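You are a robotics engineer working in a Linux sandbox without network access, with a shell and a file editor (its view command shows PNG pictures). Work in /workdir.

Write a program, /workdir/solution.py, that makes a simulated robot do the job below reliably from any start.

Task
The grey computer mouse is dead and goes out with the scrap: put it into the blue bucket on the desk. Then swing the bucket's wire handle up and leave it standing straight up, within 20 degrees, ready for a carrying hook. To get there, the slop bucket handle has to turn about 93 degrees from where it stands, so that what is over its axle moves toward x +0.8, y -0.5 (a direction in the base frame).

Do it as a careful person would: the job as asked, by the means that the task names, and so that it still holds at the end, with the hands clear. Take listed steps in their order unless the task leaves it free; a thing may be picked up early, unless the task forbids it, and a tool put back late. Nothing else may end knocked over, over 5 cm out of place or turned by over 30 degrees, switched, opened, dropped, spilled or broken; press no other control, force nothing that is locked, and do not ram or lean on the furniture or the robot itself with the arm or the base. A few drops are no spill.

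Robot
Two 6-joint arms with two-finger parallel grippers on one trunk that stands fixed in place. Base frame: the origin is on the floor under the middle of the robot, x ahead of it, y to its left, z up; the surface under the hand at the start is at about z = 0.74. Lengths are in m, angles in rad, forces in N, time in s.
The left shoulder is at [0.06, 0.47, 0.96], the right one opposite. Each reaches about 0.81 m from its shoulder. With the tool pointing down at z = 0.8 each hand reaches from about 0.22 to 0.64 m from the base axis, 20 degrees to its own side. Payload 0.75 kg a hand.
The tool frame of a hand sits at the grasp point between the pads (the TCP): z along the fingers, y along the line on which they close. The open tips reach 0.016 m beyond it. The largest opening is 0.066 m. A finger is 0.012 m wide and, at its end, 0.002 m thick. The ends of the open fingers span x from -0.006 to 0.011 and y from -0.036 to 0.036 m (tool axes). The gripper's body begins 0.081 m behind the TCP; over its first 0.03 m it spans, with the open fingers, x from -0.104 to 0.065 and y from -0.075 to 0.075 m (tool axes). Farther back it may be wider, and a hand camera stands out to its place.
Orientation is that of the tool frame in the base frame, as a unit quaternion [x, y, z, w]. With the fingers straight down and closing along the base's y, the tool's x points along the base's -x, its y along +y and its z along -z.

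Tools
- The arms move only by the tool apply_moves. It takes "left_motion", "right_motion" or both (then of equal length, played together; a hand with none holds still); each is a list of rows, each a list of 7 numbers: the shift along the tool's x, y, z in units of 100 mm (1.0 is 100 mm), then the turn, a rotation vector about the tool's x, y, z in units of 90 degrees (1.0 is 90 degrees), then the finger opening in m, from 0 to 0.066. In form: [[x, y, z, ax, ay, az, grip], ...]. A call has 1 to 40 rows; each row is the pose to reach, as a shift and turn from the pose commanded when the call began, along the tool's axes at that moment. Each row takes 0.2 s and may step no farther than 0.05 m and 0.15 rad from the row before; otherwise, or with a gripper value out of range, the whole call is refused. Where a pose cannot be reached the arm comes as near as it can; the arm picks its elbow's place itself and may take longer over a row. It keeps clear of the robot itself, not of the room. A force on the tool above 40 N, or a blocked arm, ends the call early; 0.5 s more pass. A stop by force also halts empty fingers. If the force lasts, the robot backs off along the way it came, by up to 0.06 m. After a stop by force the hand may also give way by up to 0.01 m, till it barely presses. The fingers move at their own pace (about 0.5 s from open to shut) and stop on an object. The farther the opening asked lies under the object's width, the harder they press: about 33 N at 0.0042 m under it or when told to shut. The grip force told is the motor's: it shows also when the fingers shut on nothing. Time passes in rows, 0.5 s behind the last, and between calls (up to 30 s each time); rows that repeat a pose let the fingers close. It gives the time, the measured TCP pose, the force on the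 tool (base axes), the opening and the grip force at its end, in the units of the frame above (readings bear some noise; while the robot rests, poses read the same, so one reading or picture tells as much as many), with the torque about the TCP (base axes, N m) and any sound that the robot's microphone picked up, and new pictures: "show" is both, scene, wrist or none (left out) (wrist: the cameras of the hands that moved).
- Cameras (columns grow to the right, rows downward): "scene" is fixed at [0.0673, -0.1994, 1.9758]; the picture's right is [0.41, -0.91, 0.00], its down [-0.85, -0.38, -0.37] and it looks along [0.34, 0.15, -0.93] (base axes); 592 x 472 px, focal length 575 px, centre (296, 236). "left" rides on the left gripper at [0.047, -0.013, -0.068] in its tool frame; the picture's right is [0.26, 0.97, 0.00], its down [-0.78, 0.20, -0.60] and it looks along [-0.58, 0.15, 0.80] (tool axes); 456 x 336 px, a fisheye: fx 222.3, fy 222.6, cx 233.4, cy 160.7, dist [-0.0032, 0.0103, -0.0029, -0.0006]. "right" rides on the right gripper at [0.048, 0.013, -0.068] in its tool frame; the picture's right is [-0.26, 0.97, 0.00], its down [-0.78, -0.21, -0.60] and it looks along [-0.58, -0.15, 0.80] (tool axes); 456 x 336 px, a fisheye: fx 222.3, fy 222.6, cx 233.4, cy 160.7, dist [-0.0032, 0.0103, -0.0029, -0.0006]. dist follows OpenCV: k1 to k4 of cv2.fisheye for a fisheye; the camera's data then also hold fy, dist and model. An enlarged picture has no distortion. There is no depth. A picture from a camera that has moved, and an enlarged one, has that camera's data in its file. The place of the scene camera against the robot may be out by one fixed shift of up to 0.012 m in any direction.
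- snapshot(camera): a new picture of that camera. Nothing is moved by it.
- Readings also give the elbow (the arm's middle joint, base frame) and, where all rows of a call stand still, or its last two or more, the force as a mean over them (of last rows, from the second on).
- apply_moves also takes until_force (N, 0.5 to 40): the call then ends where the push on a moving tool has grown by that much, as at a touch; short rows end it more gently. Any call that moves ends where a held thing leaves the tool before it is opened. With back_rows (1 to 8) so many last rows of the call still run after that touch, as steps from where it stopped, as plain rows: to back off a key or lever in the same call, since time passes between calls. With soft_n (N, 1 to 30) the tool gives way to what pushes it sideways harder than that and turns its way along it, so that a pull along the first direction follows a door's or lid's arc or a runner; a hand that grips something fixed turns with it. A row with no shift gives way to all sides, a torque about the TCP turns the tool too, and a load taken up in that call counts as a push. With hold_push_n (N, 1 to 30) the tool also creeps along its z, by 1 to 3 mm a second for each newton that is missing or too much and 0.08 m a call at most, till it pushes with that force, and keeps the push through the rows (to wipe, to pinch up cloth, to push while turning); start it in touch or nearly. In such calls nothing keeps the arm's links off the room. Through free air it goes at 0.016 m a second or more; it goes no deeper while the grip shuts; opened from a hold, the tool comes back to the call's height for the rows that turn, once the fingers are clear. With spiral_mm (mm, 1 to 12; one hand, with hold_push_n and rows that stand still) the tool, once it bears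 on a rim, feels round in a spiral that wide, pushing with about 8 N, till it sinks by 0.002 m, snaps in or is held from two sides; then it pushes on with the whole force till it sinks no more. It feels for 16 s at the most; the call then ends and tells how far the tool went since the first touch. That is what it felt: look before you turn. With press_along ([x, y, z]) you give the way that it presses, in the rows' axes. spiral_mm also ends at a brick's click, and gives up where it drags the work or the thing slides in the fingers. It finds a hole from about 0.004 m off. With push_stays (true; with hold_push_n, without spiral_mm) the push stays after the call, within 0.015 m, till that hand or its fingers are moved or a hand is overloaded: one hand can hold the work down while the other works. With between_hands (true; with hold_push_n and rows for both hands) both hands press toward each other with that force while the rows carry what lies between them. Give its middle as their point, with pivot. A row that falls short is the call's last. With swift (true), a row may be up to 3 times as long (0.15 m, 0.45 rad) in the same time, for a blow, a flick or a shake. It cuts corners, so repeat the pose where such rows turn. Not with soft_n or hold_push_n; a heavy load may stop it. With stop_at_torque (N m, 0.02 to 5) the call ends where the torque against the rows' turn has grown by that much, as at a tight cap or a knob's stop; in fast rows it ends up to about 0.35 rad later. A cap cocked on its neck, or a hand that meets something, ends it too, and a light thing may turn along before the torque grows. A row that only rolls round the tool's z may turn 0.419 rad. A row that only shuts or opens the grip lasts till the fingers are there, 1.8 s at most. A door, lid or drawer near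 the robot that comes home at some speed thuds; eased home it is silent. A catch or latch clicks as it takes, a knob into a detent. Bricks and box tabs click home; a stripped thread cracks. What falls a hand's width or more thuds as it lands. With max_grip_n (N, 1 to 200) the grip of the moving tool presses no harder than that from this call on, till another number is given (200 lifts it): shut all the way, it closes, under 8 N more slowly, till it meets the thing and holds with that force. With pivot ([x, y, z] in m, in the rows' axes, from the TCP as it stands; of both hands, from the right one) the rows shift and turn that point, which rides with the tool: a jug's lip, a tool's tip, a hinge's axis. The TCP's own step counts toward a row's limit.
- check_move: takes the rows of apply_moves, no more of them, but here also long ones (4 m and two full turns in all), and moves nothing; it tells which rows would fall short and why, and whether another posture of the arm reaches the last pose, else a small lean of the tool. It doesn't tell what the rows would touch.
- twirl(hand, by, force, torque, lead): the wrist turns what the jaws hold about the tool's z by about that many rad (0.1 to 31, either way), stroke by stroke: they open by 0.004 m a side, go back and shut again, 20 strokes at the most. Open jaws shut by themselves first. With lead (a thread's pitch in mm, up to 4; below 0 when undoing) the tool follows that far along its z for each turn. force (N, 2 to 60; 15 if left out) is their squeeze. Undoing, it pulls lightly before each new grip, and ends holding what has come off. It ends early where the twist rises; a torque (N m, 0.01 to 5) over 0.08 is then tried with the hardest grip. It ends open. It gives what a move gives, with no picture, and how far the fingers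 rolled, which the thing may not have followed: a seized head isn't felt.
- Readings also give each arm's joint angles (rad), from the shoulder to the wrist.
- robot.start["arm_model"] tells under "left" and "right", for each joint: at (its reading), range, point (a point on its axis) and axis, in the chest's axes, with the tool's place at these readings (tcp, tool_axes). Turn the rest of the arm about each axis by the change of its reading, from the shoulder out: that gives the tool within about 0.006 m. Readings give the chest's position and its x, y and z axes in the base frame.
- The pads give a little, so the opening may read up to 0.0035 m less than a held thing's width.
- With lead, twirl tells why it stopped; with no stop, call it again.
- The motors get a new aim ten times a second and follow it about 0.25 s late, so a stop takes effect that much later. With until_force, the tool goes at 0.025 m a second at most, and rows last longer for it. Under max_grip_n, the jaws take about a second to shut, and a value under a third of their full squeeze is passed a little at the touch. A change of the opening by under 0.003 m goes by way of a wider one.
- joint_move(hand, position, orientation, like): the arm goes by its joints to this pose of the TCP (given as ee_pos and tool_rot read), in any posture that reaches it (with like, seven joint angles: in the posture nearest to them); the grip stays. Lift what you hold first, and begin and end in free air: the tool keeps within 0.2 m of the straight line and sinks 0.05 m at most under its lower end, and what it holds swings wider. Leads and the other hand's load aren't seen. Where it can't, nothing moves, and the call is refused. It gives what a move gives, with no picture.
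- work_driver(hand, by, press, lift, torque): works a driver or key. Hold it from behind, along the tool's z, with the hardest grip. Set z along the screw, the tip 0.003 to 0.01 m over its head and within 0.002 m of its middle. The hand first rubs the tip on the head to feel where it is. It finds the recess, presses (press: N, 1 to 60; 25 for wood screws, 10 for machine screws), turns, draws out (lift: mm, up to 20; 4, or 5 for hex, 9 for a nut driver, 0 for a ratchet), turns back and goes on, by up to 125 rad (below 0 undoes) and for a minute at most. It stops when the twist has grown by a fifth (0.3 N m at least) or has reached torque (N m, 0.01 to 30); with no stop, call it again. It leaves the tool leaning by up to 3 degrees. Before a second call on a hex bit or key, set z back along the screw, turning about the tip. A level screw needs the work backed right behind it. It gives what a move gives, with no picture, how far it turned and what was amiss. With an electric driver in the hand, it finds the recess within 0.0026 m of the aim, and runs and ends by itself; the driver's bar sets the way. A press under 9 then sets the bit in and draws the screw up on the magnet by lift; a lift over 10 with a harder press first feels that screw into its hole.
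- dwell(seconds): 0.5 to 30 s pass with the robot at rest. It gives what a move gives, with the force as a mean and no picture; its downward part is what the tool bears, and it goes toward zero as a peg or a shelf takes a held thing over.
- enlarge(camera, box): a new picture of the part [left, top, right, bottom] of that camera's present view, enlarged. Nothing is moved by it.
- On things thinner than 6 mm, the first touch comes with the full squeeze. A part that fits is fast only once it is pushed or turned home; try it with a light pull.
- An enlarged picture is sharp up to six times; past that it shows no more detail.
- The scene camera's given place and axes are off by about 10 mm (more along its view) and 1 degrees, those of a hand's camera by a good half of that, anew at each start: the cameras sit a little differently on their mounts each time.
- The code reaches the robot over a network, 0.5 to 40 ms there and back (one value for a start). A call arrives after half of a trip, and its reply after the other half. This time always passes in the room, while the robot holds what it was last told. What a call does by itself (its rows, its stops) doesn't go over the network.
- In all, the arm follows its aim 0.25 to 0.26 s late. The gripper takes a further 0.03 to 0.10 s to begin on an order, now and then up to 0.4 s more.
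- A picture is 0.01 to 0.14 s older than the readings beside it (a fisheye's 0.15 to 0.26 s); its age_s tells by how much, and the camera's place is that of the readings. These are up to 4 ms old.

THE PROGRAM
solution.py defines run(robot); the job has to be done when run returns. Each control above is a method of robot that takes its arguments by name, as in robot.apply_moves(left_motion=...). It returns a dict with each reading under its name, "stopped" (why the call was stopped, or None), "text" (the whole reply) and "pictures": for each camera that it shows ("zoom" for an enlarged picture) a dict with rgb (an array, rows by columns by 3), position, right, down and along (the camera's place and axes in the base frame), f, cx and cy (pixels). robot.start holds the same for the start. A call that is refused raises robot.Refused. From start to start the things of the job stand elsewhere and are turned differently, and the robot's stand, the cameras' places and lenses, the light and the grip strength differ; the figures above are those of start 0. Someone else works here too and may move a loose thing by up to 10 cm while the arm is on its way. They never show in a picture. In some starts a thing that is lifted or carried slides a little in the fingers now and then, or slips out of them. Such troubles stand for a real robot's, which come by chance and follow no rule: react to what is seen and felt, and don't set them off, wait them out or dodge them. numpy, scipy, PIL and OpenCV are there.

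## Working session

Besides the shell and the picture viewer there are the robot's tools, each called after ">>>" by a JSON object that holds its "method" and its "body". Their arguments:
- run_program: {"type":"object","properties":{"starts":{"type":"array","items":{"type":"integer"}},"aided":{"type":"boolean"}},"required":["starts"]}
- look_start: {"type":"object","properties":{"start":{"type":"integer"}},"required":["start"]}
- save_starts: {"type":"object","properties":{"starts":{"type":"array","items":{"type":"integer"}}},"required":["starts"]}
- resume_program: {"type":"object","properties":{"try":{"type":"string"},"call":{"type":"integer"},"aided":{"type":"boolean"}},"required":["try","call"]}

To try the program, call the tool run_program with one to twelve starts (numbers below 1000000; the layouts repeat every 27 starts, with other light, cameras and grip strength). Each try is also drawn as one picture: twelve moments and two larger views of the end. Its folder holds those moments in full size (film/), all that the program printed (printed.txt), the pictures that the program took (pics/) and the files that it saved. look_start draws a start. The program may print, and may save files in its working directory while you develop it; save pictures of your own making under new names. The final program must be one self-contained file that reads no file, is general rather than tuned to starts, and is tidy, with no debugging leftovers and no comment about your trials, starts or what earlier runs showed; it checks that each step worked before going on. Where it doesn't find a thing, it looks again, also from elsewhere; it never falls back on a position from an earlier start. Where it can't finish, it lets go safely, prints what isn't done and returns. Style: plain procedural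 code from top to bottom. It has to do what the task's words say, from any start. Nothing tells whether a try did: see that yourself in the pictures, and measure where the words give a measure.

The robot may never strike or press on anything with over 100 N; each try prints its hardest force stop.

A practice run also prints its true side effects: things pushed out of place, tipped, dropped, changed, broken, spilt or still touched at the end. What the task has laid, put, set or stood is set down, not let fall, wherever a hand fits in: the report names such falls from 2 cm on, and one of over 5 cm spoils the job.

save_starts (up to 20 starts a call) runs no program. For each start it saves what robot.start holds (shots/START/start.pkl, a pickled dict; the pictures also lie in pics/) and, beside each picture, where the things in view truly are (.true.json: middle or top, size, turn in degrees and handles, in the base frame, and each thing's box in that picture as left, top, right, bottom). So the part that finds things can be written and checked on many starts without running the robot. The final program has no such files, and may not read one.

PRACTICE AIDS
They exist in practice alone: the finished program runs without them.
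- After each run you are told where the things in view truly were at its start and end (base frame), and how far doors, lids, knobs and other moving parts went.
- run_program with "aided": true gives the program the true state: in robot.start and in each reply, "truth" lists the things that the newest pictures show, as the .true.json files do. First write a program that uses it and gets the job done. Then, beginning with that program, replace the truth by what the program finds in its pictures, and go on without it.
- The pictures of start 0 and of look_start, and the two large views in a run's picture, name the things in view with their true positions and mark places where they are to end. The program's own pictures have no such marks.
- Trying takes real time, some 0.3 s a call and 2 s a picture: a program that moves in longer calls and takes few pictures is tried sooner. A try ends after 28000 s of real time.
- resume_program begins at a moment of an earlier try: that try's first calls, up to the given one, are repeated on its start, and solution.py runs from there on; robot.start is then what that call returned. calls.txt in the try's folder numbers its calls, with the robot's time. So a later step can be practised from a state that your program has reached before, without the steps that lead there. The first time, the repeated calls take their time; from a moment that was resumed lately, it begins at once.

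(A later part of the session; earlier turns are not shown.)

>>> {"method": "run_program", "body": {"starts": [216,217,218,219,220,221,222,223,224,225,226,227]}}

```text
start 216: the program ran to its end; ended at 193 s after 127 calls; force stops 0; side effects: none; picture: runs/028_start216/film.png
truly, at the start (base frame, m): grey mouse middle [0.488, -0.402, 0.762], turned -118.0 degrees; slop bucket middle [0.457, 0.096, 0.872], turned -122.0 degrees; slop bucket handle middle [0.344, 0.166, 0.978], turned to 93.0 degrees (shut 93.0, open -93.0); grey headphones middle [0.52, -0.685, 1.121], turned -90.0 degrees; computer music button middle [0.376, 0.469, 0.788], slid to -0.0 (shut 0.0, open 0.003); computer backup button middle [0.376, 0.511, 0.788], slid to -0.0 (shut 0.0, open 0.003); computer write button middle [0.376, 0.553, 0.788], slid to -0.0 (shut 0.0, open 0.003); computer power button middle [0.376, 0.595, 0.788], slid to -0.0 (shut 0.0, open 0.003); white memory card middle [0.29, 0.41, 0.759], turned -90.0 degrees; green memory card middle [0.27, 0.41, 0.759], turned -90.0 degrees; black memory card middle [0.25, 0.41, 0.759], turned -90.0 degrees; red memory card middle [0.23, 0.41, 0.759], turned -90.0 degrees; blue memory card middle [0.21, 0.41, 0.759], turned -90.0 degrees; computer middle [0.45, 0.51, 0.785], turned -90.0 degrees; memory card rack middle [0.25, 0.41, 0.747], turned -90.0 degrees
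truly, at the end (base frame, m): grey mouse middle [0.472, 0.122, 0.763], turned 152.0 degrees; slop bucket middle [0.46, 0.095, 0.872], turned -122.0 degrees; slop bucket handle middle [0.46, 0.095, 1.118], turned to 0.1 degrees (shut 93.0, open -93.0); grey headphones middle [0.52, -0.685, 1.121], turned -90.0 degrees; mouse mat middle [0.421, -0.3, 0.741], turned 180.0 degrees; blue memory card middle [0.21, 0.41, 0.759], turned -90.0 degrees; red memory card middle [0.23, 0.41, 0.759], turned -90.0 degrees; microphone middle [0.396, -0.72, 1.338], turned to 0.0 degrees (shut 0.0, open 80.0); black memory card middle [0.25, 0.41, 0.759], turned -90.0 degrees; green memory card middle [0.27, 0.41, 0.759], turned -90.0 degrees; white memory card middle [0.29, 0.41, 0.759], turned -90.0 degrees; memory card rack middle [0.25, 0.41, 0.747], turned -90.0 degrees; computer middle [0.45, 0.51, 0.785], turned -90.0 degrees
truly, parts that move: slop bucket handle turns from 93 (shut) to -93 (open) degrees: 93 at the start, 0.1 to 93 on the way, 0.1 at the end; computer music button slides from 0 (shut) to 3 (open) mm: -0 at the start, -0 to -0 on the way, -0 at the end; computer backup button slides from 0 (shut) to 3 (open) mm: -0 at the start, -0 to -0 on the way, -0 at the end; computer write button slides from 0 (shut) to 3 (open) mm: -0 at the start, -0 to -0 on the way, -0 at the end; computer power button slides from 0 (shut) to 3 (open) mm: -0 at the start, -0 to -0 on the way, -0 at the end; curved monitor power switch turns from 0 (shut) to 24 (open) degrees: 24 at the start, 24 to 24 on the way, 24 at the end; microphone turns from 0 (shut) to 80 (open) degrees: 0 at the start, 0 to 0 on the way, 0 at the end
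The mouse lies in the bucket and the handle stands upright.

start 217: the program ran to its end; ended at 190 s after 124 calls; force stops 0; side effects: none; picture: runs/028_start217/film.png
truly, at the start (base frame, m): grey mouse middle [0.548, -0.402, 0.762], turned -118.0 degrees; slop bucket middle [0.477, 0.128, 0.872], turned 16.0 degrees; slop bucket handle middle [0.515, 0.001, 0.978], turned to 93.0 degrees (shut 93.0, open -93.0); grey headphones middle [0.52, -0.685, 1.121], turned -90.0 degrees; computer music button middle [0.376, 0.469, 0.788], slid to -0.0 (shut 0.0, open 0.003); computer backup button middle [0.376, 0.511, 0.788], slid to -0.0 (shut 0.0, open 0.003); computer write button middle [0.376, 0.553, 0.788], slid to -0.0 (shut 0.0, open 0.003); computer power button middle [0.376, 0.595, 0.788], slid to -0.0 (shut 0.0, open 0.003); inkjet scanner output flap middle [0.573, -0.502, 1.446], turned to -0.0 degrees (shut 0.0, open 62.0); white memory card middle [0.29, 0.41, 0.759], turned -90.0 degrees; green memory card middle [0.27, 0.41, 0.759], turned -90.0 degrees; black memory card middle [0.25, 0.41, 0.759], turned -90.0 degrees; red memory card middle [0.23, 0.41, 0.759], turned -90.0 degrees; computer middle [0.45, 0.51, 0.785], turned -90.0 degrees; blue memory card middle [0.21, 0.41, 0.759], turned -90.0 degrees; memory card rack middle [0.25, 0.41, 0.747], turned -90.0 degrees
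truly, at the end (base frame, m): grey mouse middle [0.511, 0.115, 0.763], turned 75.0 degrees; slop bucket middle [0.477, 0.129, 0.872], turned 16.0 degrees; slop bucket handle middle [0.477, 0.129, 1.118], turned to 0.1 degrees (shut 93.0, open -93.0); grey headphones middle [0.52, -0.685, 1.121], turned -90.0 degrees; computer write button middle [0.376, 0.553, 0.788], slid to -0.0 (shut 0.0, open 0.003); computer power button middle [0.376, 0.595, 0.788], slid to -0.0 (shut 0.0, open 0.003); computer backup button middle [0.376, 0.511, 0.788], slid to -0.0 (shut 0.0, open 0.003); computer music button middle [0.376, 0.469, 0.788], slid to -0.0 (shut 0.0, open 0.003); blue memory card middle [0.21, 0.41, 0.759], turned -90.0 degrees; red memory card middle [0.23, 0.41, 0.759], turned -90.0 degrees; black memory card middle [0.25, 0.41, 0.759], turned -90.0 degrees; green memory card middle [0.27, 0.41, 0.759], turned -90.0 degrees; white memory card middle [0.29, 0.41, 0.759], turned -90.0 degrees; memory card rack middle [0.25, 0.41, 0.747], turned -90.0 degrees; mouse mat middle [0.481, -0.3, 0.741], turned 180.0 degrees; computer middle [0.45, 0.51, 0.785], turned -90.0 degrees
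truly, parts that move: slop bucket handle turns from 93 (shut) to -93 (open) degrees: 93 at the start, 0.1 to 93 on the way, 0.1 at the end; computer music button slides from 0 (shut) to 3 (open) mm: -0 at the start, -0 to -0 on the way, -0 at the end; computer backup button slides from 0 (shut) to 3 (open) mm: -0 at the start, -0 to -0 on the way, -0 at the end; computer write button slides from 0 (shut) to 3 (open) mm: -0 at the start, -0 to -0 on the way, -0 at the end; computer power button slides from 0 (shut) to 3 (open) mm: -0 at the start, -0 to -0 on the way, -0 at the end; inkjet scanner output flap turns from 0 (shut) to 62 (open) degrees: -0 at the start, -0 to -0 on the way, -0 at the end; curved monitor power switch turns from 0 (shut) to 24 (open) degrees: 24 at the start, 24 to 24 on the way, 24 at the end
The mouse lies in the bucket and the handle stands upright.

start 218: the program ran to its end; ended at 192 s after 129 calls; force stops 0; side effects: none; picture: runs/028_start218/film.png
truly, at the start (base frame, m): grey mouse middle [0.542, -0.302, 0.762], turned -118.0 degrees; slop bucket middle [0.46, 0.124, 0.872], turned -166.0 degrees; slop bucket handle middle [0.429, 0.253, 0.978], turned to 93.0 degrees (shut 93.0, open -93.0); grey headphones middle [0.52, -0.585, 1.121], turned -90.0 degrees; computer music button middle [0.376, 0.569, 0.788], slid to -0.0 (shut 0.0, open 0.003); white memory card middle [0.29, 0.51, 0.759], turned -90.0 degrees; green memory card middle [0.27, 0.51, 0.759], turned -90.0 degrees; computer backup button middle [0.376, 0.611, 0.788], slid to -0.0 (shut 0.0, open 0.003); black memory card middle [0.25, 0.51, 0.759], turned -90.0 degrees; red memory card middle [0.23, 0.51, 0.759], turned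 -90.0 degrees; blue memory card middle [0.21, 0.51, 0.759], turned -90.0 degrees; memory card rack middle [0.25, 0.51, 0.747], turned -90.0 degrees; computer middle [0.45, 0.61, 0.785], turned -90.0 degrees
truly, at the end (base frame, m): grey mouse middle [0.495, 0.115, 0.763], turned 88.0 degrees; slop bucket middle [0.46, 0.123, 0.872], turned -166.0 degrees; slop bucket handle middle [0.461, 0.123, 1.118], turned to -0.2 degrees (shut 93.0, open -93.0); grey headphones middle [0.52, -0.585, 1.121], turned -90.0 degrees; red memory card middle [0.23, 0.51, 0.759], turned -90.0 degrees; computer music button middle [0.376, 0.569, 0.788], slid to -0.0 (shut 0.0, open 0.003); blue memory card middle [0.21, 0.51, 0.759], turned -90.0 degrees; black memory card middle [0.25, 0.51, 0.759], turned -90.0 degrees; green memory card middle [0.27, 0.51, 0.759], turned -90.0 degrees; computer backup button middle [0.376, 0.611, 0.788], slid to -0.0 (shut 0.0, open 0.003); white memory card middle [0.29, 0.51, 0.759], turned -90.0 degrees; computer write button middle [0.376, 0.653, 0.788], slid to -0.0 (shut 0.0, open 0.003); memory card rack middle [0.25, 0.51, 0.747], turned -90.0 degrees; computer power button middle [0.376, 0.695, 0.788], slid to -0.0 (shut 0.0, open 0.003); computer middle [0.45, 0.61, 0.785], turned -90.0 degrees
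truly, parts that move: slop bucket handle turns from 93 (shut) to -93 (open) degrees: 93 at the start, -0.2 to 93 on the way, -0.2 at the end; computer music button slides from 0 (shut) to 3 (open) mm: -0 at the start, -0 to -0 on the way, -0 at the end; computer backup button slides from 0 (shut) to 3 (open) mm: -0 at the start, -0 to -0 on the way, -0 at the end; computer write button slides from 0 (shut) to 3 (open) mm: -0 at the start, -0 to -0 on the way, -0 at the end; computer power button slides from 0 (shut) to 3 (open) mm: -0 at the start, -0 to -0 on the way, -0 at the end; microphone turns from 0 (shut) to 80 (open) degrees: 0 at the start, 0 to 0 on the way, 0 at the end
The mouse lies in the bucket and the handle stands upright.

start 219: the program ran to its end; ended at 192 s after 125 calls; force stops 0; side effects: none; picture: runs/028_start219/film.png
truly, at the start (base frame, m): grey mouse middle [0.54, -0.302, 0.762], turned -118.0 degrees; slop bucket middle [0.465, 0.178, 0.872], turned 154.0 degrees; slop bucket handle middle [0.522, 0.298, 0.978], turned to 93.0 degrees (shut 93.0, open -93.0); grey headphones middle [0.52, -0.585, 1.121], turned -90.0 degrees; computer music button middle [0.376, 0.569, 0.788], slid to -0.0 (shut 0.0, open 0.003); white memory card middle [0.29, 0.51, 0.759], turned -90.0 degrees; green memory card middle [0.27, 0.51, 0.759], turned -90.0 degrees; computer backup button middle [0.376, 0.611, 0.788], slid to -0.0 (shut 0.0, open 0.003); black memory card middle [0.25, 0.51, 0.759], turned -90.0 degrees; red memory card middle [0.23, 0.51, 0.759], turned -90.0 degrees; blue memory card middle [0.21, 0.51, 0.759], turned -90.0 degrees; memory card rack middle [0.25, 0.51, 0.747], turned -90.0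 degrees; computer write button middle [0.376, 0.653, 0.788], slid to -0.0 (shut 0.0, open 0.003); computer middle [0.45, 0.61, 0.785], turned -90.0 degrees
truly, at the end (base frame, m): grey mouse middle [0.496, 0.167, 0.763], turned 90.0 degrees; slop bucket middle [0.465, 0.178, 0.872], turned 154.0 degrees; slop bucket handle middle [0.467, 0.182, 1.118], turned to 2.0 degrees (shut 93.0, open -93.0); grey headphones middle [0.52, -0.585, 1.121], turned -90.0 degrees; microphone middle [0.396, -0.62, 1.338], turned to 0.0 degrees (shut 0.0, open 80.0); blue memory card middle [0.21, 0.51, 0.759], turned -90.0 degrees; red memory card middle [0.23, 0.51, 0.759], turned -90.0 degrees; black memory card middle [0.25, 0.51, 0.759], turned -90.0 degrees; computer music button middle [0.376, 0.569, 0.788], slid to -0.0 (shut 0.0, open 0.003); green memory card middle [0.27, 0.51, 0.759], turned -90.0 degrees; computer backup button middle [0.376, 0.611, 0.788], slid to -0.0 (shut 0.0, open 0.003); white memory card middle [0.29, 0.51, 0.759], turned -90.0 degrees; memory card rack middle [0.25, 0.51, 0.747], turned -90.0 degrees; computer write button middle [0.376, 0.653, 0.788], slid to -0.0 (shut 0.0, open 0.003); computer power button middle [0.376, 0.695, 0.788], slid to -0.0 (shut 0.0, open 0.003); computer middle [0.45, 0.61, 0.785], turned -90.0 degrees
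truly, parts that move: slop bucket handle turns from 93 (shut) to -93 (open) degrees: 93 at the start, 2 to 93 on the way, 2 at the end; computer music button slides from 0 (shut) to 3 (open) mm: -0 at the start, -0 to -0 on the way, -0 at the end; computer backup button slides from 0 (shut) to 3 (open) mm: -0 at the start, -0 to -0 on the way, -0 at the end; computer write button slides from 0 (shut) to 3 (open) mm: -0 at the start, -0 to -0 on the way, -0 at the end; computer power button slides from 0 (shut) to 3 (open) mm: -0 at the start, -0 to -0 on the way, -0 at the end; microphone turns from 0 (shut) to 80 (open) degrees: 0 at the start, 0 to 0 on the way, 0 at the end
The mouse lies in the bucket and the handle stands upright.

start 220: the program ran to its end; ended at 200 s after 134 calls; force stops 0; side effects: none; picture: runs/028_start220/film.png
truly, at the start (base frame, m): grey mouse middle [0.55, -0.302, 0.762], turned -118.0 degrees; slop bucket middle [0.462, 0.189, 0.872], turned -92.0 degrees; slop bucket handle middle [0.329, 0.194, 0.978], turned to 93.0 degrees (shut 93.0, open -93.0); grey headphones middle [0.52, -0.585, 1.121], turned -90.0 degrees; computer music button middle [0.376, 0.569, 0.788], slid to -0.0 (shut 0.0, open 0.003); computer backup button middle [0.376, 0.611, 0.788], slid to -0.0 (shut 0.0, open 0.003); blue memory card middle [0.21, 0.51, 0.759], turned -90.0 degrees; memory card rack middle [0.25, 0.51, 0.747], turned -90.0 degrees; computer write button middle [0.376, 0.653, 0.788], slid to -0.0 (shut 0.0, open 0.003); computer middle [0.45, 0.61, 0.785], turned -90.0 degrees; computer power button middle [0.376, 0.695, 0.788], slid to -0.0 (shut 0.0, open 0.003)
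truly, at the end (base frame, m): grey mouse middle [0.488, 0.176, 0.763], turned 66.0 degrees; slop bucket middle [0.464, 0.189, 0.872], turned -92.0 degrees; slop bucket handle middle [0.463, 0.189, 1.118], turned to 0.5 degrees (shut 93.0, open -93.0); grey headphones middle [0.52, -0.585, 1.121], turned -90.0 degrees; computer music button middle [0.376, 0.569, 0.788], slid to -0.0 (shut 0.0, open 0.003); computer backup button middle [0.376, 0.611, 0.788], slid to -0.0 (shut 0.0, open 0.003); computer write button middle [0.376, 0.653, 0.788], slid to -0.0 (shut 0.0, open 0.003); memory card rack middle [0.25, 0.51, 0.747], turned -90.0 degrees; computer middle [0.45, 0.61, 0.785], turned -90.0 degrees
truly, parts that move: slop bucket handle turns from 93 (shut) to -93 (open) degrees: 93 at the start, 0.5 to 93 on the way, 0.5 at the end; computer music button slides from 0 (shut) to 3 (open) mm: -0 at the start, -0 to -0 on the way, -0 at the end; computer backup button slides from 0 (shut) to 3 (open) mm: -0 at the start, -0 to -0 on the way, -0 at the end; computer write button slides from 0 (shut) to 3 (open) mm: -0 at the start, -0 to -0 on the way, -0 at the end; computer power button slides from 0 (shut) to 3 (open) mm: -0 at the start, -0 to -0 on the way, -0 at the end; microphone turns from 0 (shut) to 80 (open) degrees: 0 at the start, 0 to 0 on the way, 0 at the end; curved monitor power switch turns from 0 (shut) to 24 (open) degrees: 24 at the start, 24 to 24 on the way, 24 at the end
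The mouse lies in the bucket and the handle stands upright.

start 221: the program ran to its end; ended at 187 s after 125 calls; force stops 0; side effects: none; picture: runs/028_start221/film.png
truly, at the start (base frame, m): grey mouse middle [0.51, -0.324, 0.762], turned -118.0 degrees; slop bucket middle [0.422, 0.085, 0.872], turned 177.0 degrees; slop bucket handle middle [0.428, 0.218, 0.978], turned to 93.0 degrees (shut 93.0, open -93.0); grey headphones middle [0.52, -0.585, 1.121], turned -90.0 degrees; computer music button middle [0.376, 0.569, 0.788], slid to -0.0 (shut 0.0, open 0.003); computer backup button middle [0.376, 0.611, 0.788], slid to -0.0 (shut 0.0, open 0.003); blue memory card middle [0.21, 0.51, 0.759], turned -90.0 degrees; memory card rack middle [0.25, 0.51, 0.747], turned -90.0 degrees; computer middle [0.45, 0.61, 0.785], turned -90.0 degrees
truly, at the end (base frame, m): grey mouse middle [0.444, 0.089, 0.763], turned 99.0 degrees; slop bucket middle [0.423, 0.084, 0.872], turned 177.0 degrees; slop bucket handle middle [0.423, 0.084, 1.118], turned to -0.1 degrees (shut 93.0, open -93.0); grey headphones middle [0.52, -0.585, 1.121], turned -90.0 degrees; microphone middle [0.396, -0.62, 1.338], turned to 0.0 degrees (shut 0.0, open 80.0); blue memory card middle [0.21, 0.51, 0.759], turned -90.0 degrees; memory card rack middle [0.25, 0.51, 0.747], turned -90.0 degrees; mouse mat middle [0.443, -0.222, 0.741], turned -180.0 degrees
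truly, parts that move: slop bucket handle turns from 93 (shut) to -93 (open) degrees: 93 at the start, -0.1 to 93 on the way, -0.1 at the end; computer music button slides from 0 (shut) to 3 (open) mm: -0 at the start, -0 to -0 on the way, -0 at the end; computer backup button slides from 0 (shut) to 3 (open) mm: -0 at the start, -0 to -0 on the way, -0 at the end; channel one fader slides from 0 (shut) to 55 (open) mm: -0 at the start, -0 to -0 on the way, -0 at the end; microphone turns from 0 (shut) to 80 (open) degrees: 0 at the start, 0 to 0 on the way, 0 at the end
The mouse lies in the bucket and the handle stands upright.

start 222: the program ran to its end; ended at 247 s after 165 calls; force stops 0; side effects: none; picture: runs/028_start222/film.png
truly, at the start (base frame, m): grey mouse middle [0.556, -0.352, 0.762], turned -118.0 degrees; slop bucket middle [0.468, 0.095, 0.872], turned 30.0 degrees; slop bucket handle middle [0.535, -0.02, 0.978], turned to 93.0 degrees (shut 93.0, open -93.0); grey headphones middle [0.52, -0.635, 1.121], turned -90.0 degrees; computer music button middle [0.376, 0.519, 0.788], slid to -0.0 (shut 0.0, open 0.003); computer backup button middle [0.376, 0.561, 0.788], slid to -0.0 (shut 0.0, open 0.003); blue memory card middle [0.21, 0.46, 0.759], turned -90.0 degrees; memory card rack middle [0.25, 0.46, 0.747], turned -90.0 degrees; computer power button middle [0.376, 0.645, 0.788], slid to -0.0 (shut 0.0, open 0.003); computer middle [0.45, 0.56, 0.785], turned -90.0 degrees
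truly, at the end (base frame, m): grey mouse middle [0.495, 0.079, 0.763], turned 58.0 degrees; slop bucket middle [0.468, 0.094, 0.872], turned 31.0 degrees; slop bucket handle middle [0.469, 0.093, 1.118], turned to 0.5 degrees (shut 93.0, open -93.0); grey headphones middle [0.52, -0.635, 1.121], turned -90.0 degrees; memory card rack middle [0.25, 0.46, 0.747], turned -90.0 degrees; computer middle [0.45, 0.56, 0.785], turned -90.0 degrees
truly, parts that move: slop bucket handle turns from 93 (shut) to -93 (open) degrees: 93 at the start, 0.5 to 93 on the way, 0.5 at the end; computer music button slides from 0 (shut) to 3 (open) mm: -0 at the start, -0 to -0 on the way, -0 at the end; computer backup button slides from 0 (shut) to 3 (open) mm: -0 at the start, -0 to -0 on the way, -0 at the end; computer power button slides from 0 (shut) to 3 (open) mm: -0 at the start, -0 to -0 on the way, -0 at the end; microphone turns from 0 (shut) to 80 (open) degrees: 0 at the start, 0 to 0 on the way, 0 at the end; curved monitor power switch turns from 0 (shut) to 24 (open) degrees: 24 at the start, 24 to 24 on the way, 24 at the end; computer write button slides from 0 (shut) to 3 (open) mm: -0 at the start, -0 to -0 on the way, -0 at the end
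The mouse lies in the bucket and the handle stands upright.

start 223: the program ran to its end; ended at 187 s after 122 calls; force stops 0; side effects: none; picture: runs/028_start223/film.png
truly, at the start (base frame, m): grey mouse middle [0.541, -0.352, 0.762], turned -118.0 degrees; slop bucket middle [0.435, 0.165, 0.872], turned 112.0 degrees; slop bucket handle middle [0.558, 0.215, 0.978], turned to 93.0 degrees (shut 93.0, open -93.0); grey headphones middle [0.52, -0.635, 1.121], turned -90.0 degrees; computer music button middle [0.376, 0.519, 0.788], slid to -0.0 (shut 0.0, open 0.003); computer backup button middle [0.376, 0.561, 0.788], slid to -0.0 (shut 0.0, open 0.003); white memory card middle [0.29, 0.46, 0.759], turned -90.0 degrees; green memory card middle [0.27, 0.46, 0.759], turned -90.0 degrees; computer write button middle [0.376, 0.603, 0.788], slid to -0.0 (shut 0.0, open 0.003); black memory card middle [0.25, 0.46, 0.759], turned -90.0 degrees; red memory card middle [0.23, 0.46, 0.759], turned -90.0 degrees; blue memory card middle [0.21, 0.46, 0.759], turned -90.0 degrees; memory card rack middle [0.25, 0.46, 0.747], turned -90.0 degrees; computer power button middle [0.376, 0.645, 0.788], slid to -0.0 (shut 0.0, open 0.003); computer middle [0.45, 0.56, 0.785], turned -90.0 degrees
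truly, at the end (base frame, m): grey mouse middle [0.463, 0.16, 0.763], turned 89.0 degrees; slop bucket middle [0.432, 0.162, 0.872], turned 112.0 degrees; slop bucket handle middle [0.436, 0.163, 1.118], turned to 1.9 degrees (shut 93.0, open -93.0); grey headphones middle [0.52, -0.635, 1.121], turned -90.0 degrees; computer backup button middle [0.376, 0.561, 0.788], slid to -0.0 (shut 0.0, open 0.003); computer write button middle [0.376, 0.603, 0.788], slid to -0.0 (shut 0.0, open 0.003); computer music button middle [0.376, 0.519, 0.788], slid to -0.0 (shut 0.0, open 0.003); blue memory card middle [0.21, 0.46, 0.759], turned -90.0 degrees; red memory card middle [0.23, 0.46, 0.759], turned -90.0 degrees; black memory card middle [0.25, 0.46, 0.759], turned -90.0 degrees; computer power button middle [0.376, 0.645, 0.788], slid to -0.0 (shut 0.0, open 0.003); green memory card middle [0.27, 0.46, 0.759], turned -90.0 degrees; white memory card middle [0.29, 0.46, 0.759], turned -90.0 degrees; memory card rack middle [0.25, 0.46, 0.747], turned -90.0 degrees; computer middle [0.45, 0.56, 0.785], turned -90.0 degrees; mouse mat middle [0.474, -0.25, 0.741], turned 180.0 degrees
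truly, parts that move: slop bucket handle turns from 93 (shut) to -93 (open) degrees: 93 at the start, 1.9 to 93 on the way, 1.9 at the end; computer music button slides from 0 (shut) to 3 (open) mm: -0 at the start, -0 to -0 on the way, -0 at the end; computer backup button slides from 0 (shut) to 3 (open) mm: -0 at the start, -0 to -0 on the way, -0 at the end; computer write button slides from 0 (shut) to 3 (open) mm: -0 at the start, -0 to -0 on the way, -0 at the end; computer power button slides from 0 (shut) to 3 (open) mm: -0 at the start, -0 to -0 on the way, -0 at the end; curved monitor power switch turns from 0 (shut) to 24 (open) degrees: 24 at the start, 24 to 24 on the way, 24 at the end; microphone turns from 0 (shut) to 80 (open) degrees: 0 at the start, 0 to 0 on the way, 0 at the end
The mouse lies in the bucket and the handle stands upright.

start 224: the program ran to its end; ended at 272 s after 166 calls; force stops 0; side effects: none; picture: runs/028_start224/film.png
truly, at the start (base frame, m): grey mouse middle [0.553, -0.202, 0.762], turned -118.0 degrees; slop bucket middle [0.483, 0.277, 0.872], turned 81.0 degrees; slop bucket handle middle [0.614, 0.255, 0.978], turned to 93.0 degrees (shut 93.0, open -93.0); microphone middle [0.396, -0.52, 1.338], turned to 0.0 degrees (shut 0.0, open 80.0); grey headphones middle [0.52, -0.485, 1.121], turned -90.0 degrees; white memory card middle [0.29, 0.61, 0.759], turned -90.0 degrees; green memory card middle [0.27, 0.61, 0.759], turned -90.0 degrees; black memory card middle [0.25, 0.61, 0.759], turned -90.0 degrees; computer music button middle [0.376, 0.669, 0.788], slid to -0.0 (shut 0.0, open 0.003); red memory card middle [0.23, 0.61, 0.759], turned -90.0 degrees; inkjet scanner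 output flap middle [0.573, -0.302, 1.446], turned to -0.0 degrees (shut 0.0, open 62.0); blue memory card middle [0.21, 0.61, 0.759], turned -90.0 degrees; memory card rack middle [0.25, 0.61, 0.747], turned -90.0 degrees; channel one fader middle [0.492, -0.655, 0.802], slid to -0.0 (shut 0.0, open 0.055); computer backup button middle [0.376, 0.711, 0.788], slid to -0.0 (shut 0.0, open 0.003)
truly, at the end (base frame, m): grey mouse middle [0.489, 0.257, 0.763], turned 50.0 degrees; slop bucket middle [0.464, 0.268, 0.872], turned 67.0 degrees; slop bucket handle middle [0.466, 0.267, 1.118], turned to 1.0 degrees (shut 93.0, open -93.0); grey headphones middle [0.52, -0.485, 1.121], turned -90.0 degrees; microphone middle [0.396, -0.52, 1.338], turned to 0.0 degrees (shut 0.0, open 80.0); blue memory card middle [0.21, 0.61, 0.759], turned -90.0 degrees; red memory card middle [0.23, 0.61, 0.759], turned -90.0 degrees; black memory card middle [0.25, 0.61, 0.759], turned -90.0 degrees; green memory card middle [0.27, 0.61, 0.759], turned -90.0 degrees; white memory card middle [0.29, 0.61, 0.759], turned -90.0 degrees; channel one fader middle [0.492, -0.655, 0.802], slid to -0.0 (shut 0.0, open 0.055); memory card rack middle [0.25, 0.61, 0.747], turned -90.0 degrees; channel two fader middle [0.492, -0.685, 0.802], slid to -0.0 (shut 0.0, open 0.055); channel three fader middle [0.508, -0.715, 0.805], slid to 0.017 (shut 0.0, open 0.055); channel one pan knob middle [0.58, -0.655, 0.822], turned to 120.0 degrees (shut 0.0, open 240.0)
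truly, parts that move: slop bucket handle turns from 93 (shut) to -93 (open) degrees: 93 at the start, 1 to 93 on the way, 1 at the end; microphone turns from 0 (shut) to 80 (open) degrees: 0 at the start, 0 to 0 on the way, 0 at the end; computer music button slides from 0 (shut) to 3 (open) mm: -0 at the start, -0 to -0 on the way, -0 at the end; inkjet scanner output flap turns from 0 (shut) to 62 (open) degrees: -0 at the start, -0 to -0 on the way, -0 at the end; channel one fader slides from 0 (shut) to 55 (open) mm: -0 at the start, -0 to -0 on the way, -0 at the end; computer backup button slides from 0 (shut) to 3 (open) mm: -0 at the start, -0 to -0 on the way, -0 at the end; computer write button slides from 0 (shut) to 3 (open) mm: -0 at the start, -0 to -0 on the way, -0 at the end; channel three fader slides from 0 (shut) to 55 (open) mm: 17 at the start, 17 to 17 on the way, 17 at the end
The mouse lies in the bucket and the handle stands upright.

start 225: the program ran to its end; ended at 196 s after 127 calls; force stops 0; side effects: none; picture: runs/028_start225/film.png
truly, at the start (base frame, m): grey mouse middle [0.51, -0.33, 0.762], turned -118.0 degrees; slop bucket middle [0.433, 0.125, 0.872], turned -18.0 degrees; slop bucket handle middle [0.392, -0.001, 0.978], turned to 93.0 degrees (shut 93.0, open -93.0); grey headphones middle [0.52, -0.585, 1.121], turned -90.0 degrees; computer music button middle [0.376, 0.569, 0.788], slid to -0.0 (shut 0.0, open 0.003); computer backup button middle [0.376, 0.611, 0.788], slid to -0.0 (shut 0.0, open 0.003); blue memory card middle [0.21, 0.51, 0.759], turned -90.0 degrees; memory card rack middle [0.25, 0.51, 0.747], turned -90.0 degrees; computer write button middle [0.376,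 0.653, 0.788], slid to -0.0 (shut 0.0, open 0.003); computer middle [0.45, 0.61, 0.785], turned -90.0 degrees; computer power button middle [0.376, 0.695, 0.788], slid to -0.0 (shut 0.0, open 0.003)
truly, at the end (base frame, m): grey mouse middle [0.463, 0.117, 0.763], turned 106.0 degrees; slop bucket middle [0.434, 0.126, 0.872], turned -18.0 degrees; slop bucket handle middle [0.433, 0.122, 1.118], turned to 2.1 degrees (shut 93.0, open -93.0); grey headphones middle [0.52, -0.585, 1.121], turned -90.0 degrees; blue memory card middle [0.21, 0.51, 0.759], turned -90.0 degrees; red memory card middle [0.23, 0.51, 0.759], turned -90.0 degrees; black memory card middle [0.25, 0.51, 0.759], turned -90.0 degrees; computer music button middle [0.376, 0.569, 0.788], slid to -0.0 (shut 0.0, open 0.003); computer backup button middle [0.376, 0.611, 0.788], slid to -0.0 (shut 0.0, open 0.003); memory card rack middle [0.25, 0.51, 0.747], turned -90.0 degrees; computer write button middle [0.376, 0.653, 0.788], slid to -0.0 (shut 0.0, open 0.003); computer power button middle [0.376, 0.695, 0.788], slid to -0.0 (shut 0.0, open 0.003); computer middle [0.45, 0.61, 0.785], turned -90.0 degrees; mouse mat middle [0.443, -0.228, 0.741], turned 180.0 degrees
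truly, parts that move: slop bucket handle turns from 93 (shut) to -93 (open) degrees: 93 at the start, 2.1 to 93 on the way, 2.1 at the end; computer music button slides from 0 (shut) to 3 (open) mm: -0 at the start, -0 to -0 on the way, -0 at the end; computer backup button slides from 0 (shut) to 3 (open) mm: -0 at the start, -0 to -0 on the way, -0 at the end; computer write button slides from 0 (shut) to 3 (open) mm: -0 at the start, -0 to -0 on the way, -0 at the end; computer power button slides from 0 (shut) to 3 (open) mm: -0 at the start, -0 to -0 on the way, -0 at the end; channel one bass knob turns from 0 (shut) to 240 (open) degrees: 120 at the start, 120 to 120 on the way, 120 at the end; microphone turns from 0 (shut) to 80 (open) degrees: 0 at the start, 0 to 0 on the way, 0 at the end
The mouse lies in the bucket and the handle stands upright.

start 226: the program ran to its end; ended at 183 s after 123 calls; force stops 0; side effects: none; picture: runs/028_start226/film.png
truly, at the start (base frame, m): grey mouse middle [0.51, -0.111, 0.762], turned -118.0 degrees; slop bucket middle [0.444, 0.285, 0.872], turned -180.0 degrees; slop bucket handle middle [0.443, 0.418, 0.978], turned to 93.0 degrees (shut 93.0, open -93.0); grey headphones middle [0.52, -0.585, 1.121], turned -90.0 degrees
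truly, at the end (base frame, m): grey mouse middle [0.479, 0.277, 0.763], turned 72.0 degrees; slop bucket middle [0.444, 0.285, 0.872], turned -180.0 degrees; slop bucket handle middle [0.444, 0.288, 1.118], turned to 1.5 degrees (shut 93.0, open -93.0); grey headphones middle [0.52, -0.585, 1.121], turned -90.0 degrees; blue memory card middle [0.21, 0.51, 0.759], turned -90.0 degrees; red memory card middle [0.23, 0.51, 0.759], turned -90.0 degrees; black memory card middle [0.25, 0.51, 0.759], turned -90.0 degrees; computer music button middle [0.376, 0.569, 0.788], slid to -0.0 (shut 0.0, open 0.003); green memory card middle [0.27, 0.51, 0.759], turned -90.0 degrees; computer backup button middle [0.376, 0.611, 0.788], slid to -0.0 (shut 0.0, open 0.003); white memory card middle [0.29, 0.51, 0.759], turned -90.0 degrees; computer write button middle [0.376, 0.653, 0.788], slid to -0.0 (shut 0.0, open 0.003); memory card rack middle [0.25, 0.51, 0.747], turned -90.0 degrees; computer power button middle [0.376, 0.695, 0.788], slid to -0.0 (shut 0.0, open 0.003); computer middle [0.45, 0.61, 0.785], turned -90.0 degrees
truly, parts that move: slop bucket handle turns from 93 (shut) to -93 (open) degrees: 93 at the start, 1.5 to 93 on the way, 1.5 at the end; computer music button slides from 0 (shut) to 3 (open) mm: -0 at the start, -0 to -0 on the way, -0 at the end; computer backup button slides from 0 (shut) to 3 (open) mm: -0 at the start, -0 to -0 on the way, -0 at the end; computer write button slides from 0 (shut) to 3 (open) mm: -0 at the start, -0 to -0 on the way, -0 at the end; computer power button slides from 0 (shut) to 3 (open) mm: -0 at the start, -0 to -0 on the way, -0 at the end; curved monitor power switch turns from 0 (shut) to 24 (open) degrees: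 24 at the start, 24 to 24 on the way, 24 at the end; microphone turns from 0 (shut) to 80 (open) degrees: 0 at the start, 0 to 0 on the way, 0 at the end
The mouse lies in the bucket and the handle stands upright.

start 227: the program ran to its end; ended at 190 s after 123 calls; force stops 0; side effects: none; picture: runs/028_start227/film.png
truly, at the start (base frame, m): grey mouse middle [0.547, -0.402, 0.762], turned -118.0 degrees; slop bucket middle [0.463, 0.089, 0.872], turned -67.0 degrees; slop bucket handle middle [0.341, 0.038, 0.978], turned to 93.0 degrees (shut 93.0, open -93.0); grey headphones middle [0.52, -0.685, 1.121], turned -90.0 degrees; computer music button middle [0.376, 0.469, 0.788], slid to -0.0 (shut 0.0, open 0.003); computer backup button middle [0.376, 0.511, 0.788], slid to -0.0 (shut 0.0, open 0.003); computer write button middle [0.376, 0.553, 0.788], slid to -0.0 (shut 0.0, open 0.003); computer power button middle [0.376, 0.595, 0.788], slid to -0.0 (shut 0.0, open 0.003); white memory card middle [0.29, 0.41, 0.759], turned -90.0 degrees; green memory card middle [0.27, 0.41, 0.759], turned -90.0 degrees; black memory card middle [0.25, 0.41, 0.759], turned -90.0 degrees; red memory card middle [0.23, 0.41, 0.759], turned -90.0 degrees; blue memory card middle [0.21, 0.41, 0.759], turned -90.0 degrees; computer middle [0.45, 0.51, 0.785], turned -90.0 degrees; memory card rack middle [0.25, 0.41, 0.747], turned -90.0 degrees
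truly, at the end (base frame, m): grey mouse middle [0.484, 0.1, 0.763], turned 114.0 degrees; slop bucket middle [0.464, 0.089, 0.872], turned -67.0 degrees; slop bucket handle middle [0.458, 0.086, 1.118], turned to 2.8 degrees (shut 93.0, open -93.0); grey headphones middle [0.52, -0.685, 1.121], turned -90.0 degrees; blue memory card middle [0.21, 0.41, 0.759], turned -90.0 degrees; red memory card middle [0.23, 0.41, 0.759], turned -90.0 degrees; black memory card middle [0.25, 0.41, 0.759], turned -90.0 degrees; green memory card middle [0.27, 0.41, 0.759], turned -90.0 degrees; white memory card middle [0.29, 0.41, 0.759], turned -90.0 degrees; mouse mat middle [0.48, -0.3, 0.741], turned 180.0 degrees; memory card rack middle [0.25, 0.41, 0.747], turned -90.0 degrees; computer middle [0.45, 0.51, 0.785], turned -90.0 degrees
truly, parts that move: slop bucket handle turns from 93 (shut) to -93 (open) degrees: 93 at the start, 2.8 to 93 on the way, 2.8 at the end; computer music button slides from 0 (shut) to 3 (open) mm: -0 at the start, -0 to -0 on the way, -0 at the end; computer backup button slides from 0 (shut) to 3 (open) mm: -0 at the start, -0 to -0 on the way, -0 at the end; computer write button slides from 0 (shut) to 3 (open) mm: -0 at the start, -0 to -0 on the way, -0 at the end; computer power button slides from 0 (shut) to 3 (open) mm: -0 at the start, -0 to -0 on the way, -0 at the end; curved monitor power switch turns from 0 (shut) to 24 (open) degrees: 24 at the start, 24 to 24 on the way, 24 at the end
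The mouse lies in the bucket and the handle stands upright.
```

```bash
cd /workdir; cp -r dev/parts dev/parts_v6; for s in 222 224; do echo "== $s"; grep -h "!!\|??\|plan_lift\|plan_pick" runs/028_start$s/trace.txt | cut -c1-170; done; grep -c "!!" runs/028_*/trace.txt; cat runs/028_start222/calls.txt | sed -n 20,34p | cut -c1-220
```

```text
== 222
   plan_pick right tilt -48 side -0.4 room 0.010 [ 0.391 -0.192] from [ 0.548 -0.357 -0.489]
   plan_pick left tilt 40 side -0.3 room 0.020 None from [ 0.397 -0.19   2.197]
#63 100.1 move_mouse>pick>glide  l 5 [ 0.351 -0.156  0.8  ] F [ 2 -6  0] w 0.0001 !! stopped in row 5 (left hand): the held thing left the tool; the commanded pose is now
   ?? glide failed left
   plan_pick left tilt 39 side -0.3 room 0.025 None from [ 0.383 -0.182  2.208]
   plan_lift 0.024 right [-13  22  -7  -3] 2.3s
== 224
   plan_pick right tilt -45 side -0.3 room 0.015 [ 0.331 -0.1  ] from [ 0.543 -0.204 -0.495]
   plan_pick left tilt 13 side -0.7 room 0.034 None from [ 0.336 -0.097  1.87 ]
   plan_lift -0.020 right [-64   4 -37 183] 1.6s
   s39 right handle ?? MISS [0.35, 0.34, 0.33, 0.24, 'n87/196'] [-0.068] 0.2s
   ?? glide failed right
   plan_lift -0.012 right [-56   7 -35 179] 1.6s
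   ?? glide failed right
   plan_lift -0.012 right [-57   6 -34 179] 1.5s
   s60 right handle ?? MISS [0.26, 0.24, 0.16, 0.14, 'n130/213'] [-0.07] 0.2s
   s65 right handle ?? MISS [0.35, 0.35, 0.19, 0.11, 'n68/236'] [0.926] 0.2s
runs/028_start216/trace.txt:0
runs/028_start217/trace.txt:0
runs/028_start218/trace.txt:0
runs/028_start219/trace.txt:0
runs/028_start220/trace.txt:0
runs/028_start221/trace.txt:0
runs/028_start222/trace.txt:1
runs/028_start223/trace.txt:0
runs/028_start224/trace.txt:0
runs/028_start225/trace.txt:0
runs/028_start226/trace.txt:0
runs/028_start227/trace.txt:0
20 30.4 s dwell
21 30.5 s snapshot
22 34.5 s apply_moves
23 35.6 s dwell
24 35.6 s snapshot
25 37.9 s apply_moves
26 38.9 s dwell
27 38.9 s snapshot
28 41.0 s apply_moves
29 42.5 s apply_moves
30 51.2 s apply_moves
31 52.1 s apply_moves
32 54.1 s apply_moves
33 55.6 s apply_moves
34 58.0 s apply_moves
```

View /workdir/runs/028_start224/film.png

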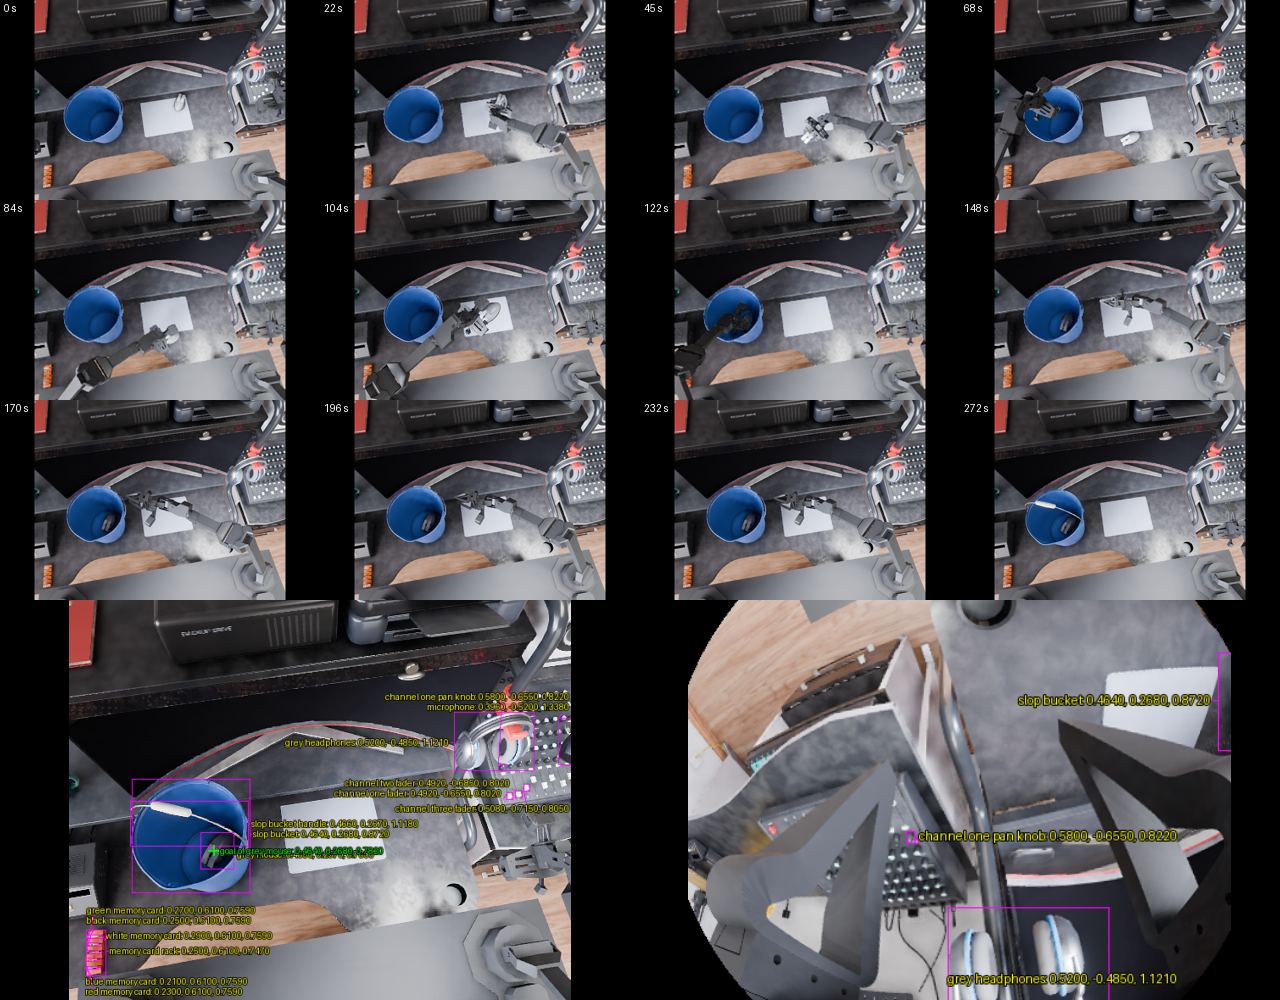

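```bash
cd /workdir && sed -n '/plan_lift/,$p' runs/028_start224/trace.txt | cut -c1-170 | head -90
```

```text
   plan_lift -0.020 right [-64   4 -37 183] 1.6s
#90 147.6 swing_handle>scoop>travel>follow  r 37 [0.47  0.018 1.049] F [-14 -13   1] w 0.066 
      dq [-2  5  7 -4  0 -3] lead [  5  -2 -13   9  -4   8] mm [ 0 -1 -7] lev 0.51
   s32 scene bucket ok [0.65, 0.64, 0.64, 0.64, 'n162/162'] [ 0.478  0.275 -0.158] 0.2s
#93 151.0 swing_handle>scoop>travel>follow  r 8 [0.487 0.056 0.992] F [-14 -15   3] w 0.066 
      dq [-1  4  3  1 -4 -2] lead [ 4 -1 -9  3  0  7] mm [ 1 -1 -5] lev 0.55
   s33 scene bucket ok [0.65, 0.65, 0.65, 0.65, 'n162/162'] [ 0.478  0.275 -0.159] 0.3s
   s34 right bucket ok [0.72, 0.72, 'n116/147'] [ 0.479  0.277 -0.159] 0.1s
   s35 right handle ok [0.51, 0.5, 'n88/145'] [-0.067] 0.1s
#98 156.0 swing_handle>scoop>glide  r 10 [0.515 0.132 0.989] F [-16 -20   4] w 0.066 
      dq [  0   5  -5 -18  -6  15] lead [  2  -2  -1  15   2 -10] mm [ 0  0 -3] lev 0.62
#99 157.3 swing_handle>scoop>glide  r 4 [0.513 0.132 1.   ] F [17 21 -9] w 0.066 
      dq [  2  -5  -5   1   1 -10] lead [  0 -49  11   3   3   5] mm [-1  1  6] lev 0.62
#100 158.6 swing_handle>scoop>glide  r 4 [0.513 0.132 0.99 ] F [-3 -3  5] w 0.066 
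      dq [ 2  7 -2  6  2  2] lead [-2 -4  8 -3  1  3] mm [-1  1 -4] lev 0.62
   s36 right bucket ok [0.6, 0.6, 'n94/143'] [ 0.478  0.278 -0.171] 0.1s
   s37 right handle ok [0.69, 0.69, 0.25, 'n114/198'] [-0.067] 0.1s
#103 161.4 swing_handle>scoop>glide  r 4 [0.515 0.131 0.997] F [ 9 12 -8] w 0.066 
      dq [ -2  -8   3 -12  -8   0] lead [  0 -43   5   9   4  -5] mm [ 2 -2  3] lev 0.62
#104 162.7 swing_handle>scoop>glide  r 4 [0.515 0.131 0.995] F [ 0 -2  4] w 0.066 
      dq [ -2  -1   3  16   4 -18] lead [  2   4   3 -12   0  13] mm [ 1 -1  1] lev 0.62
#105 165.2 swing_handle>scoop>glide  r 10 [0.513 0.138 1.036] F [  0  -2 -11] w 0.066 
      dq [ 1 12  6 -7  2  3] lead [  2 -58 -12   3  -5   2] mm [ -1   1 -12] lev 0.62
   s38 right bucket ok [0.55, 0.55, 'n116/186'] [ 0.479  0.282 -0.177] 0.1s
   s39 right handle ?? MISS [0.35, 0.34, 0.33, 0.24, 'n87/196'] [-0.068] 0.2s
   s40 right handle ok [0.52, 0.45, 0.45, 0.36, 'n128/206'] [0.259] 0.3s
   ?? glide failed right
#108 168.8 swing_handle>back_off><genexpr>>glide  r 7 [0.49  0.082 1.048] F [17 19 -4] w 0.066 
      dq [  2 -11   2  20  -1 -15] lead [ -5 -37   3 -16   5   9] mm [-1  0  8] lev 0.57
   s41 scene bucket ok [0.67, 0.67, 0.66, 0.66, 'n159/159'] [ 0.475  0.262 -0.477] 0.3s
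#111 178.8 survey>park>travel>follow  r 40 [ 0.244 -0.473  1.053] F [9 2 6] w 0.066 
#112 179.7 survey>park>travel>follow  r 2 [ 0.243 -0.472  1.048] F [ 8  3 10] w 0.066 
      dq [-30  -4   4  28  -8 -36] lead [ 27  -7   1 -24   4  30] mm [1 0 0] lev 0.15
   s42 scene bucket ok [0.73, 0.73, 0.73, 0.73, 'n160/160'] [ 0.475  0.261 -0.476] 0.3s
   s43 scene handle ok [0.49, 0.49, 'n54/125'] [-0.071] 0.1s
   plan_lift -0.012 right [-56   7 -35 179] 1.6s
#115 191.8 swing_handle>scoop>travel>follow  r 36 [0.471 0.006 1.067] F [-15 -13   0] w 0.066 
      dq [ 0  1  8  6  1 -4] lead [  3   2 -14  -2  -5   9] mm [-1  0 -3] lev 0.51
   s44 scene bucket ok [0.73, 0.72, 0.72, 0.72, 'n155/155'] [ 0.475  0.262 -0.249] 0.2s
#118 195.2 swing_handle>scoop>travel>follow  r 8 [0.498 0.045 1.001] F [-14 -15   2] w 0.066 
      dq [ 0 -2  3 -6 -5 10] lead [ 3  5 -9 10  1 -5] mm [ 0 -1 -1] lev 0.55
   s45 scene bucket ok [0.73, 0.73, 0.73, 0.73, 'n155/155'] [ 0.475  0.262 -0.249] 0.3s
   s46 right bucket ok [0.65, 0.65, 'n156/187'] [ 0.475  0.263 -0.249] 0.1s
   s47 right handle ok [0.61, 0.61, 'n84/149'] [-0.07] 0.1s
#123 200.2 swing_handle>scoop>glide  r 10 [0.522 0.122 0.992] F [-18 -21   3] w 0.066 
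      dq [-1  3 -2 -7  0  2] lead [ 4  0 -4  2 -4  3] mm [ 1  0 -2] lev 0.62
   s48 right bucket ok [0.63, 0.63, 'n84/138'] [ 0.475  0.264 -0.249] 0.1s
   s49 right handle ok [0.73, 0.73, 0.73, 'n121/209'] [-0.068] 0.1s
#126 202.8 swing_handle>scoop>glide  r 4 [0.521 0.124 0.995] F [-17 -20   3] w 0.066 
      dq [ 0  0 -3 -9 -3 16] lead [  4   0  -3  11  -1 -11] mm [0 0 0] lev 0.62
   ?? glide failed right
#127 204.7 swing_handle>scoop>back_off><genexpr>>glide  r 7 [0.505 0.066 1.001] F [18 18 -5] w 0.066 
      dq [  0   1   0  13   3 -18] lead [ -3 -43   6  -9   1  13] mm [1 0 1] lev 0.57
   s50 scene bucket ok [0.73, 0.73, 0.73, 0.72, 'n155/155'] [ 0.476  0.264 -0.249] 0.2s
#130 214.6 survey>park>travel>follow  r 40 [ 0.244 -0.473  1.046] F [9 2 9] w 0.066 
#131 215.3 survey>park>travel>follow  r 1 [ 0.244 -0.473  1.045] F [10  2  8] w 0.066 
      dq [-32   3   7  27 -13 -40] lead [ 30 -14  -1 -22   9  35] mm [ 2  0 -2] lev 0.15
   s51 scene bucket ok [0.8, 0.8, 0.8, 0.8, 'n155/155'] [ 0.476  0.263 -0.25 ] 0.2s
   s52 scene handle ok [0.53, 0.53, 'n54/125'] [-0.071] 0.1s
   plan_lift -0.012 right [-57   6 -34 179] 1.5s
#134 227.0 swing_handle>scoop>travel>follow  r 35 [0.467 0.001 1.054] F [-15 -12   0] w 0.066 
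      dq [-2 -2  8 -6  3  4] lead [  5   5 -14  10  -7   2] mm [-1 -2 -3] lev 0.51
   s53 scene bucket ok [0.72, 0.72, 0.72, 0.72, 'n156/156'] [ 0.476  0.264 -0.251] 0.3s
#137 230.7 swing_handle>scoop>travel>follow  r 9 [0.496 0.048 0.997] F [-14 -15   2] w 0.066 
      dq [ 1  3  3  0 -2 -6] lead [ 2  0 -9  4 -2 11] mm [-1  0 -4] lev 0.55
   s54 scene bucket ok [0.73, 0.72, 0.72, 0.72, 'n156/156'] [ 0.476  0.264 -0.251] 0.2s
   s55 right bucket ok [0.65, 0.65, 'n118/148'] [ 0.476  0.263 -0.251] 0.1s
   s56 right handle ok [0.68, 0.68, 'n77/150'] [-0.072] 0.1s
#142 235.6 swing_handle>scoop>glide  r 10 [0.518 0.123 0.994] F [-18 -20   4] w 0.066 
      dq [  0   4  -7 -24  -5  20] lead [  2  -2   0  19   0 -15] mm [ 0  1 -3] lev 0.62
#143 236.9 swing_handle>scoop>glide  r 4 [0.517 0.124 0.998] F [19 20 -8] w 0.066 
      dq [ 0 -3 -1 -1  5 -4] lead [  2 -43   7   5  -1  -1] mm [-1  0  3] lev 0.62
#144 238.2 swing_handle>scoop>glide  r 4 [0.518 0.123 0.998] F [15 15 -8] w 0.066 
      dq [ 0 -5  0 -3 -4  6] lead [  2 -39   7   7   0  -1] mm [0 0 3] lev 0.62
   s57 right bucket ok [0.62, 0.62, 'n82/140'] [ 0.475  0.264 -0.256] 0.1s
   s58 right handle ok [0.75, 0.75, 0.29, 'n99/210'] [-0.07] 0.1s
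#147 240.8 swing_handle>scoop>glide  r 4 [0.517 0.124 0.995] F [-19 -19   4] w 0.066 
      dq [-1  1  0 -1  0  6] lead [ 2  2 -6  8  0 -7] mm [ 0  0 -1] lev 0.62
#148 243.3 swing_handle>scoop>glide  r 10 [0.515 0.129 1.038] F [ -2  -2 -12] w 0.066 
      dq [  1   7  17   6   4 -13] lead [  2 -49 -23 -10  -8  18] mm [ -1   0 -12] lev 0.62
   s59 right bucket ok [0.53, 0.53, 'n95/185'] [ 0.476  0.267 -0.263] 0.1s
   s60 right handle ?? MISS [0.26, 0.24, 0.16, 0.14, 'n130/213'] [-0.07] 0.2s
   s61 right handle ok [0.51, 0.42, 0.42, 0.39, 'n96/212'] [0.233] 0.2s
#151 250.1 swing_handle>sweep>glide  r 24 [0.437 0.156 1.063] F [ 0 -4 -8] w 0.066 
      dq [ -2  -5   3  15  -2 -13] lead [  6 -40 -10 -19  -2  18] mm [ 2 -2  2] lev 0.59
   s62 right bucket ok [0.72, 0.72, 'n125/176'] [ 0.464  0.266 -0.511] 0.1s
   s63 right handle ok [0.45, 0.29, 0.28, 0.08, 'n127/227'] [0.927] 0.2s
#154 254.4 swing_handle>sweep>glide  r 12 [0.4   0.173 1.064] F [ 2  0 -6] w 0.066 
      dq [  5  -3   5  18  -1 -21] lead [  2 -39  -8 -23   0  28] mm [-4  1  1] lev 0.59
   s64 right bucket ok [0.82, 0.82, 'n114/162'] [ 0.462  0.267 -0.456] 0.1s
```

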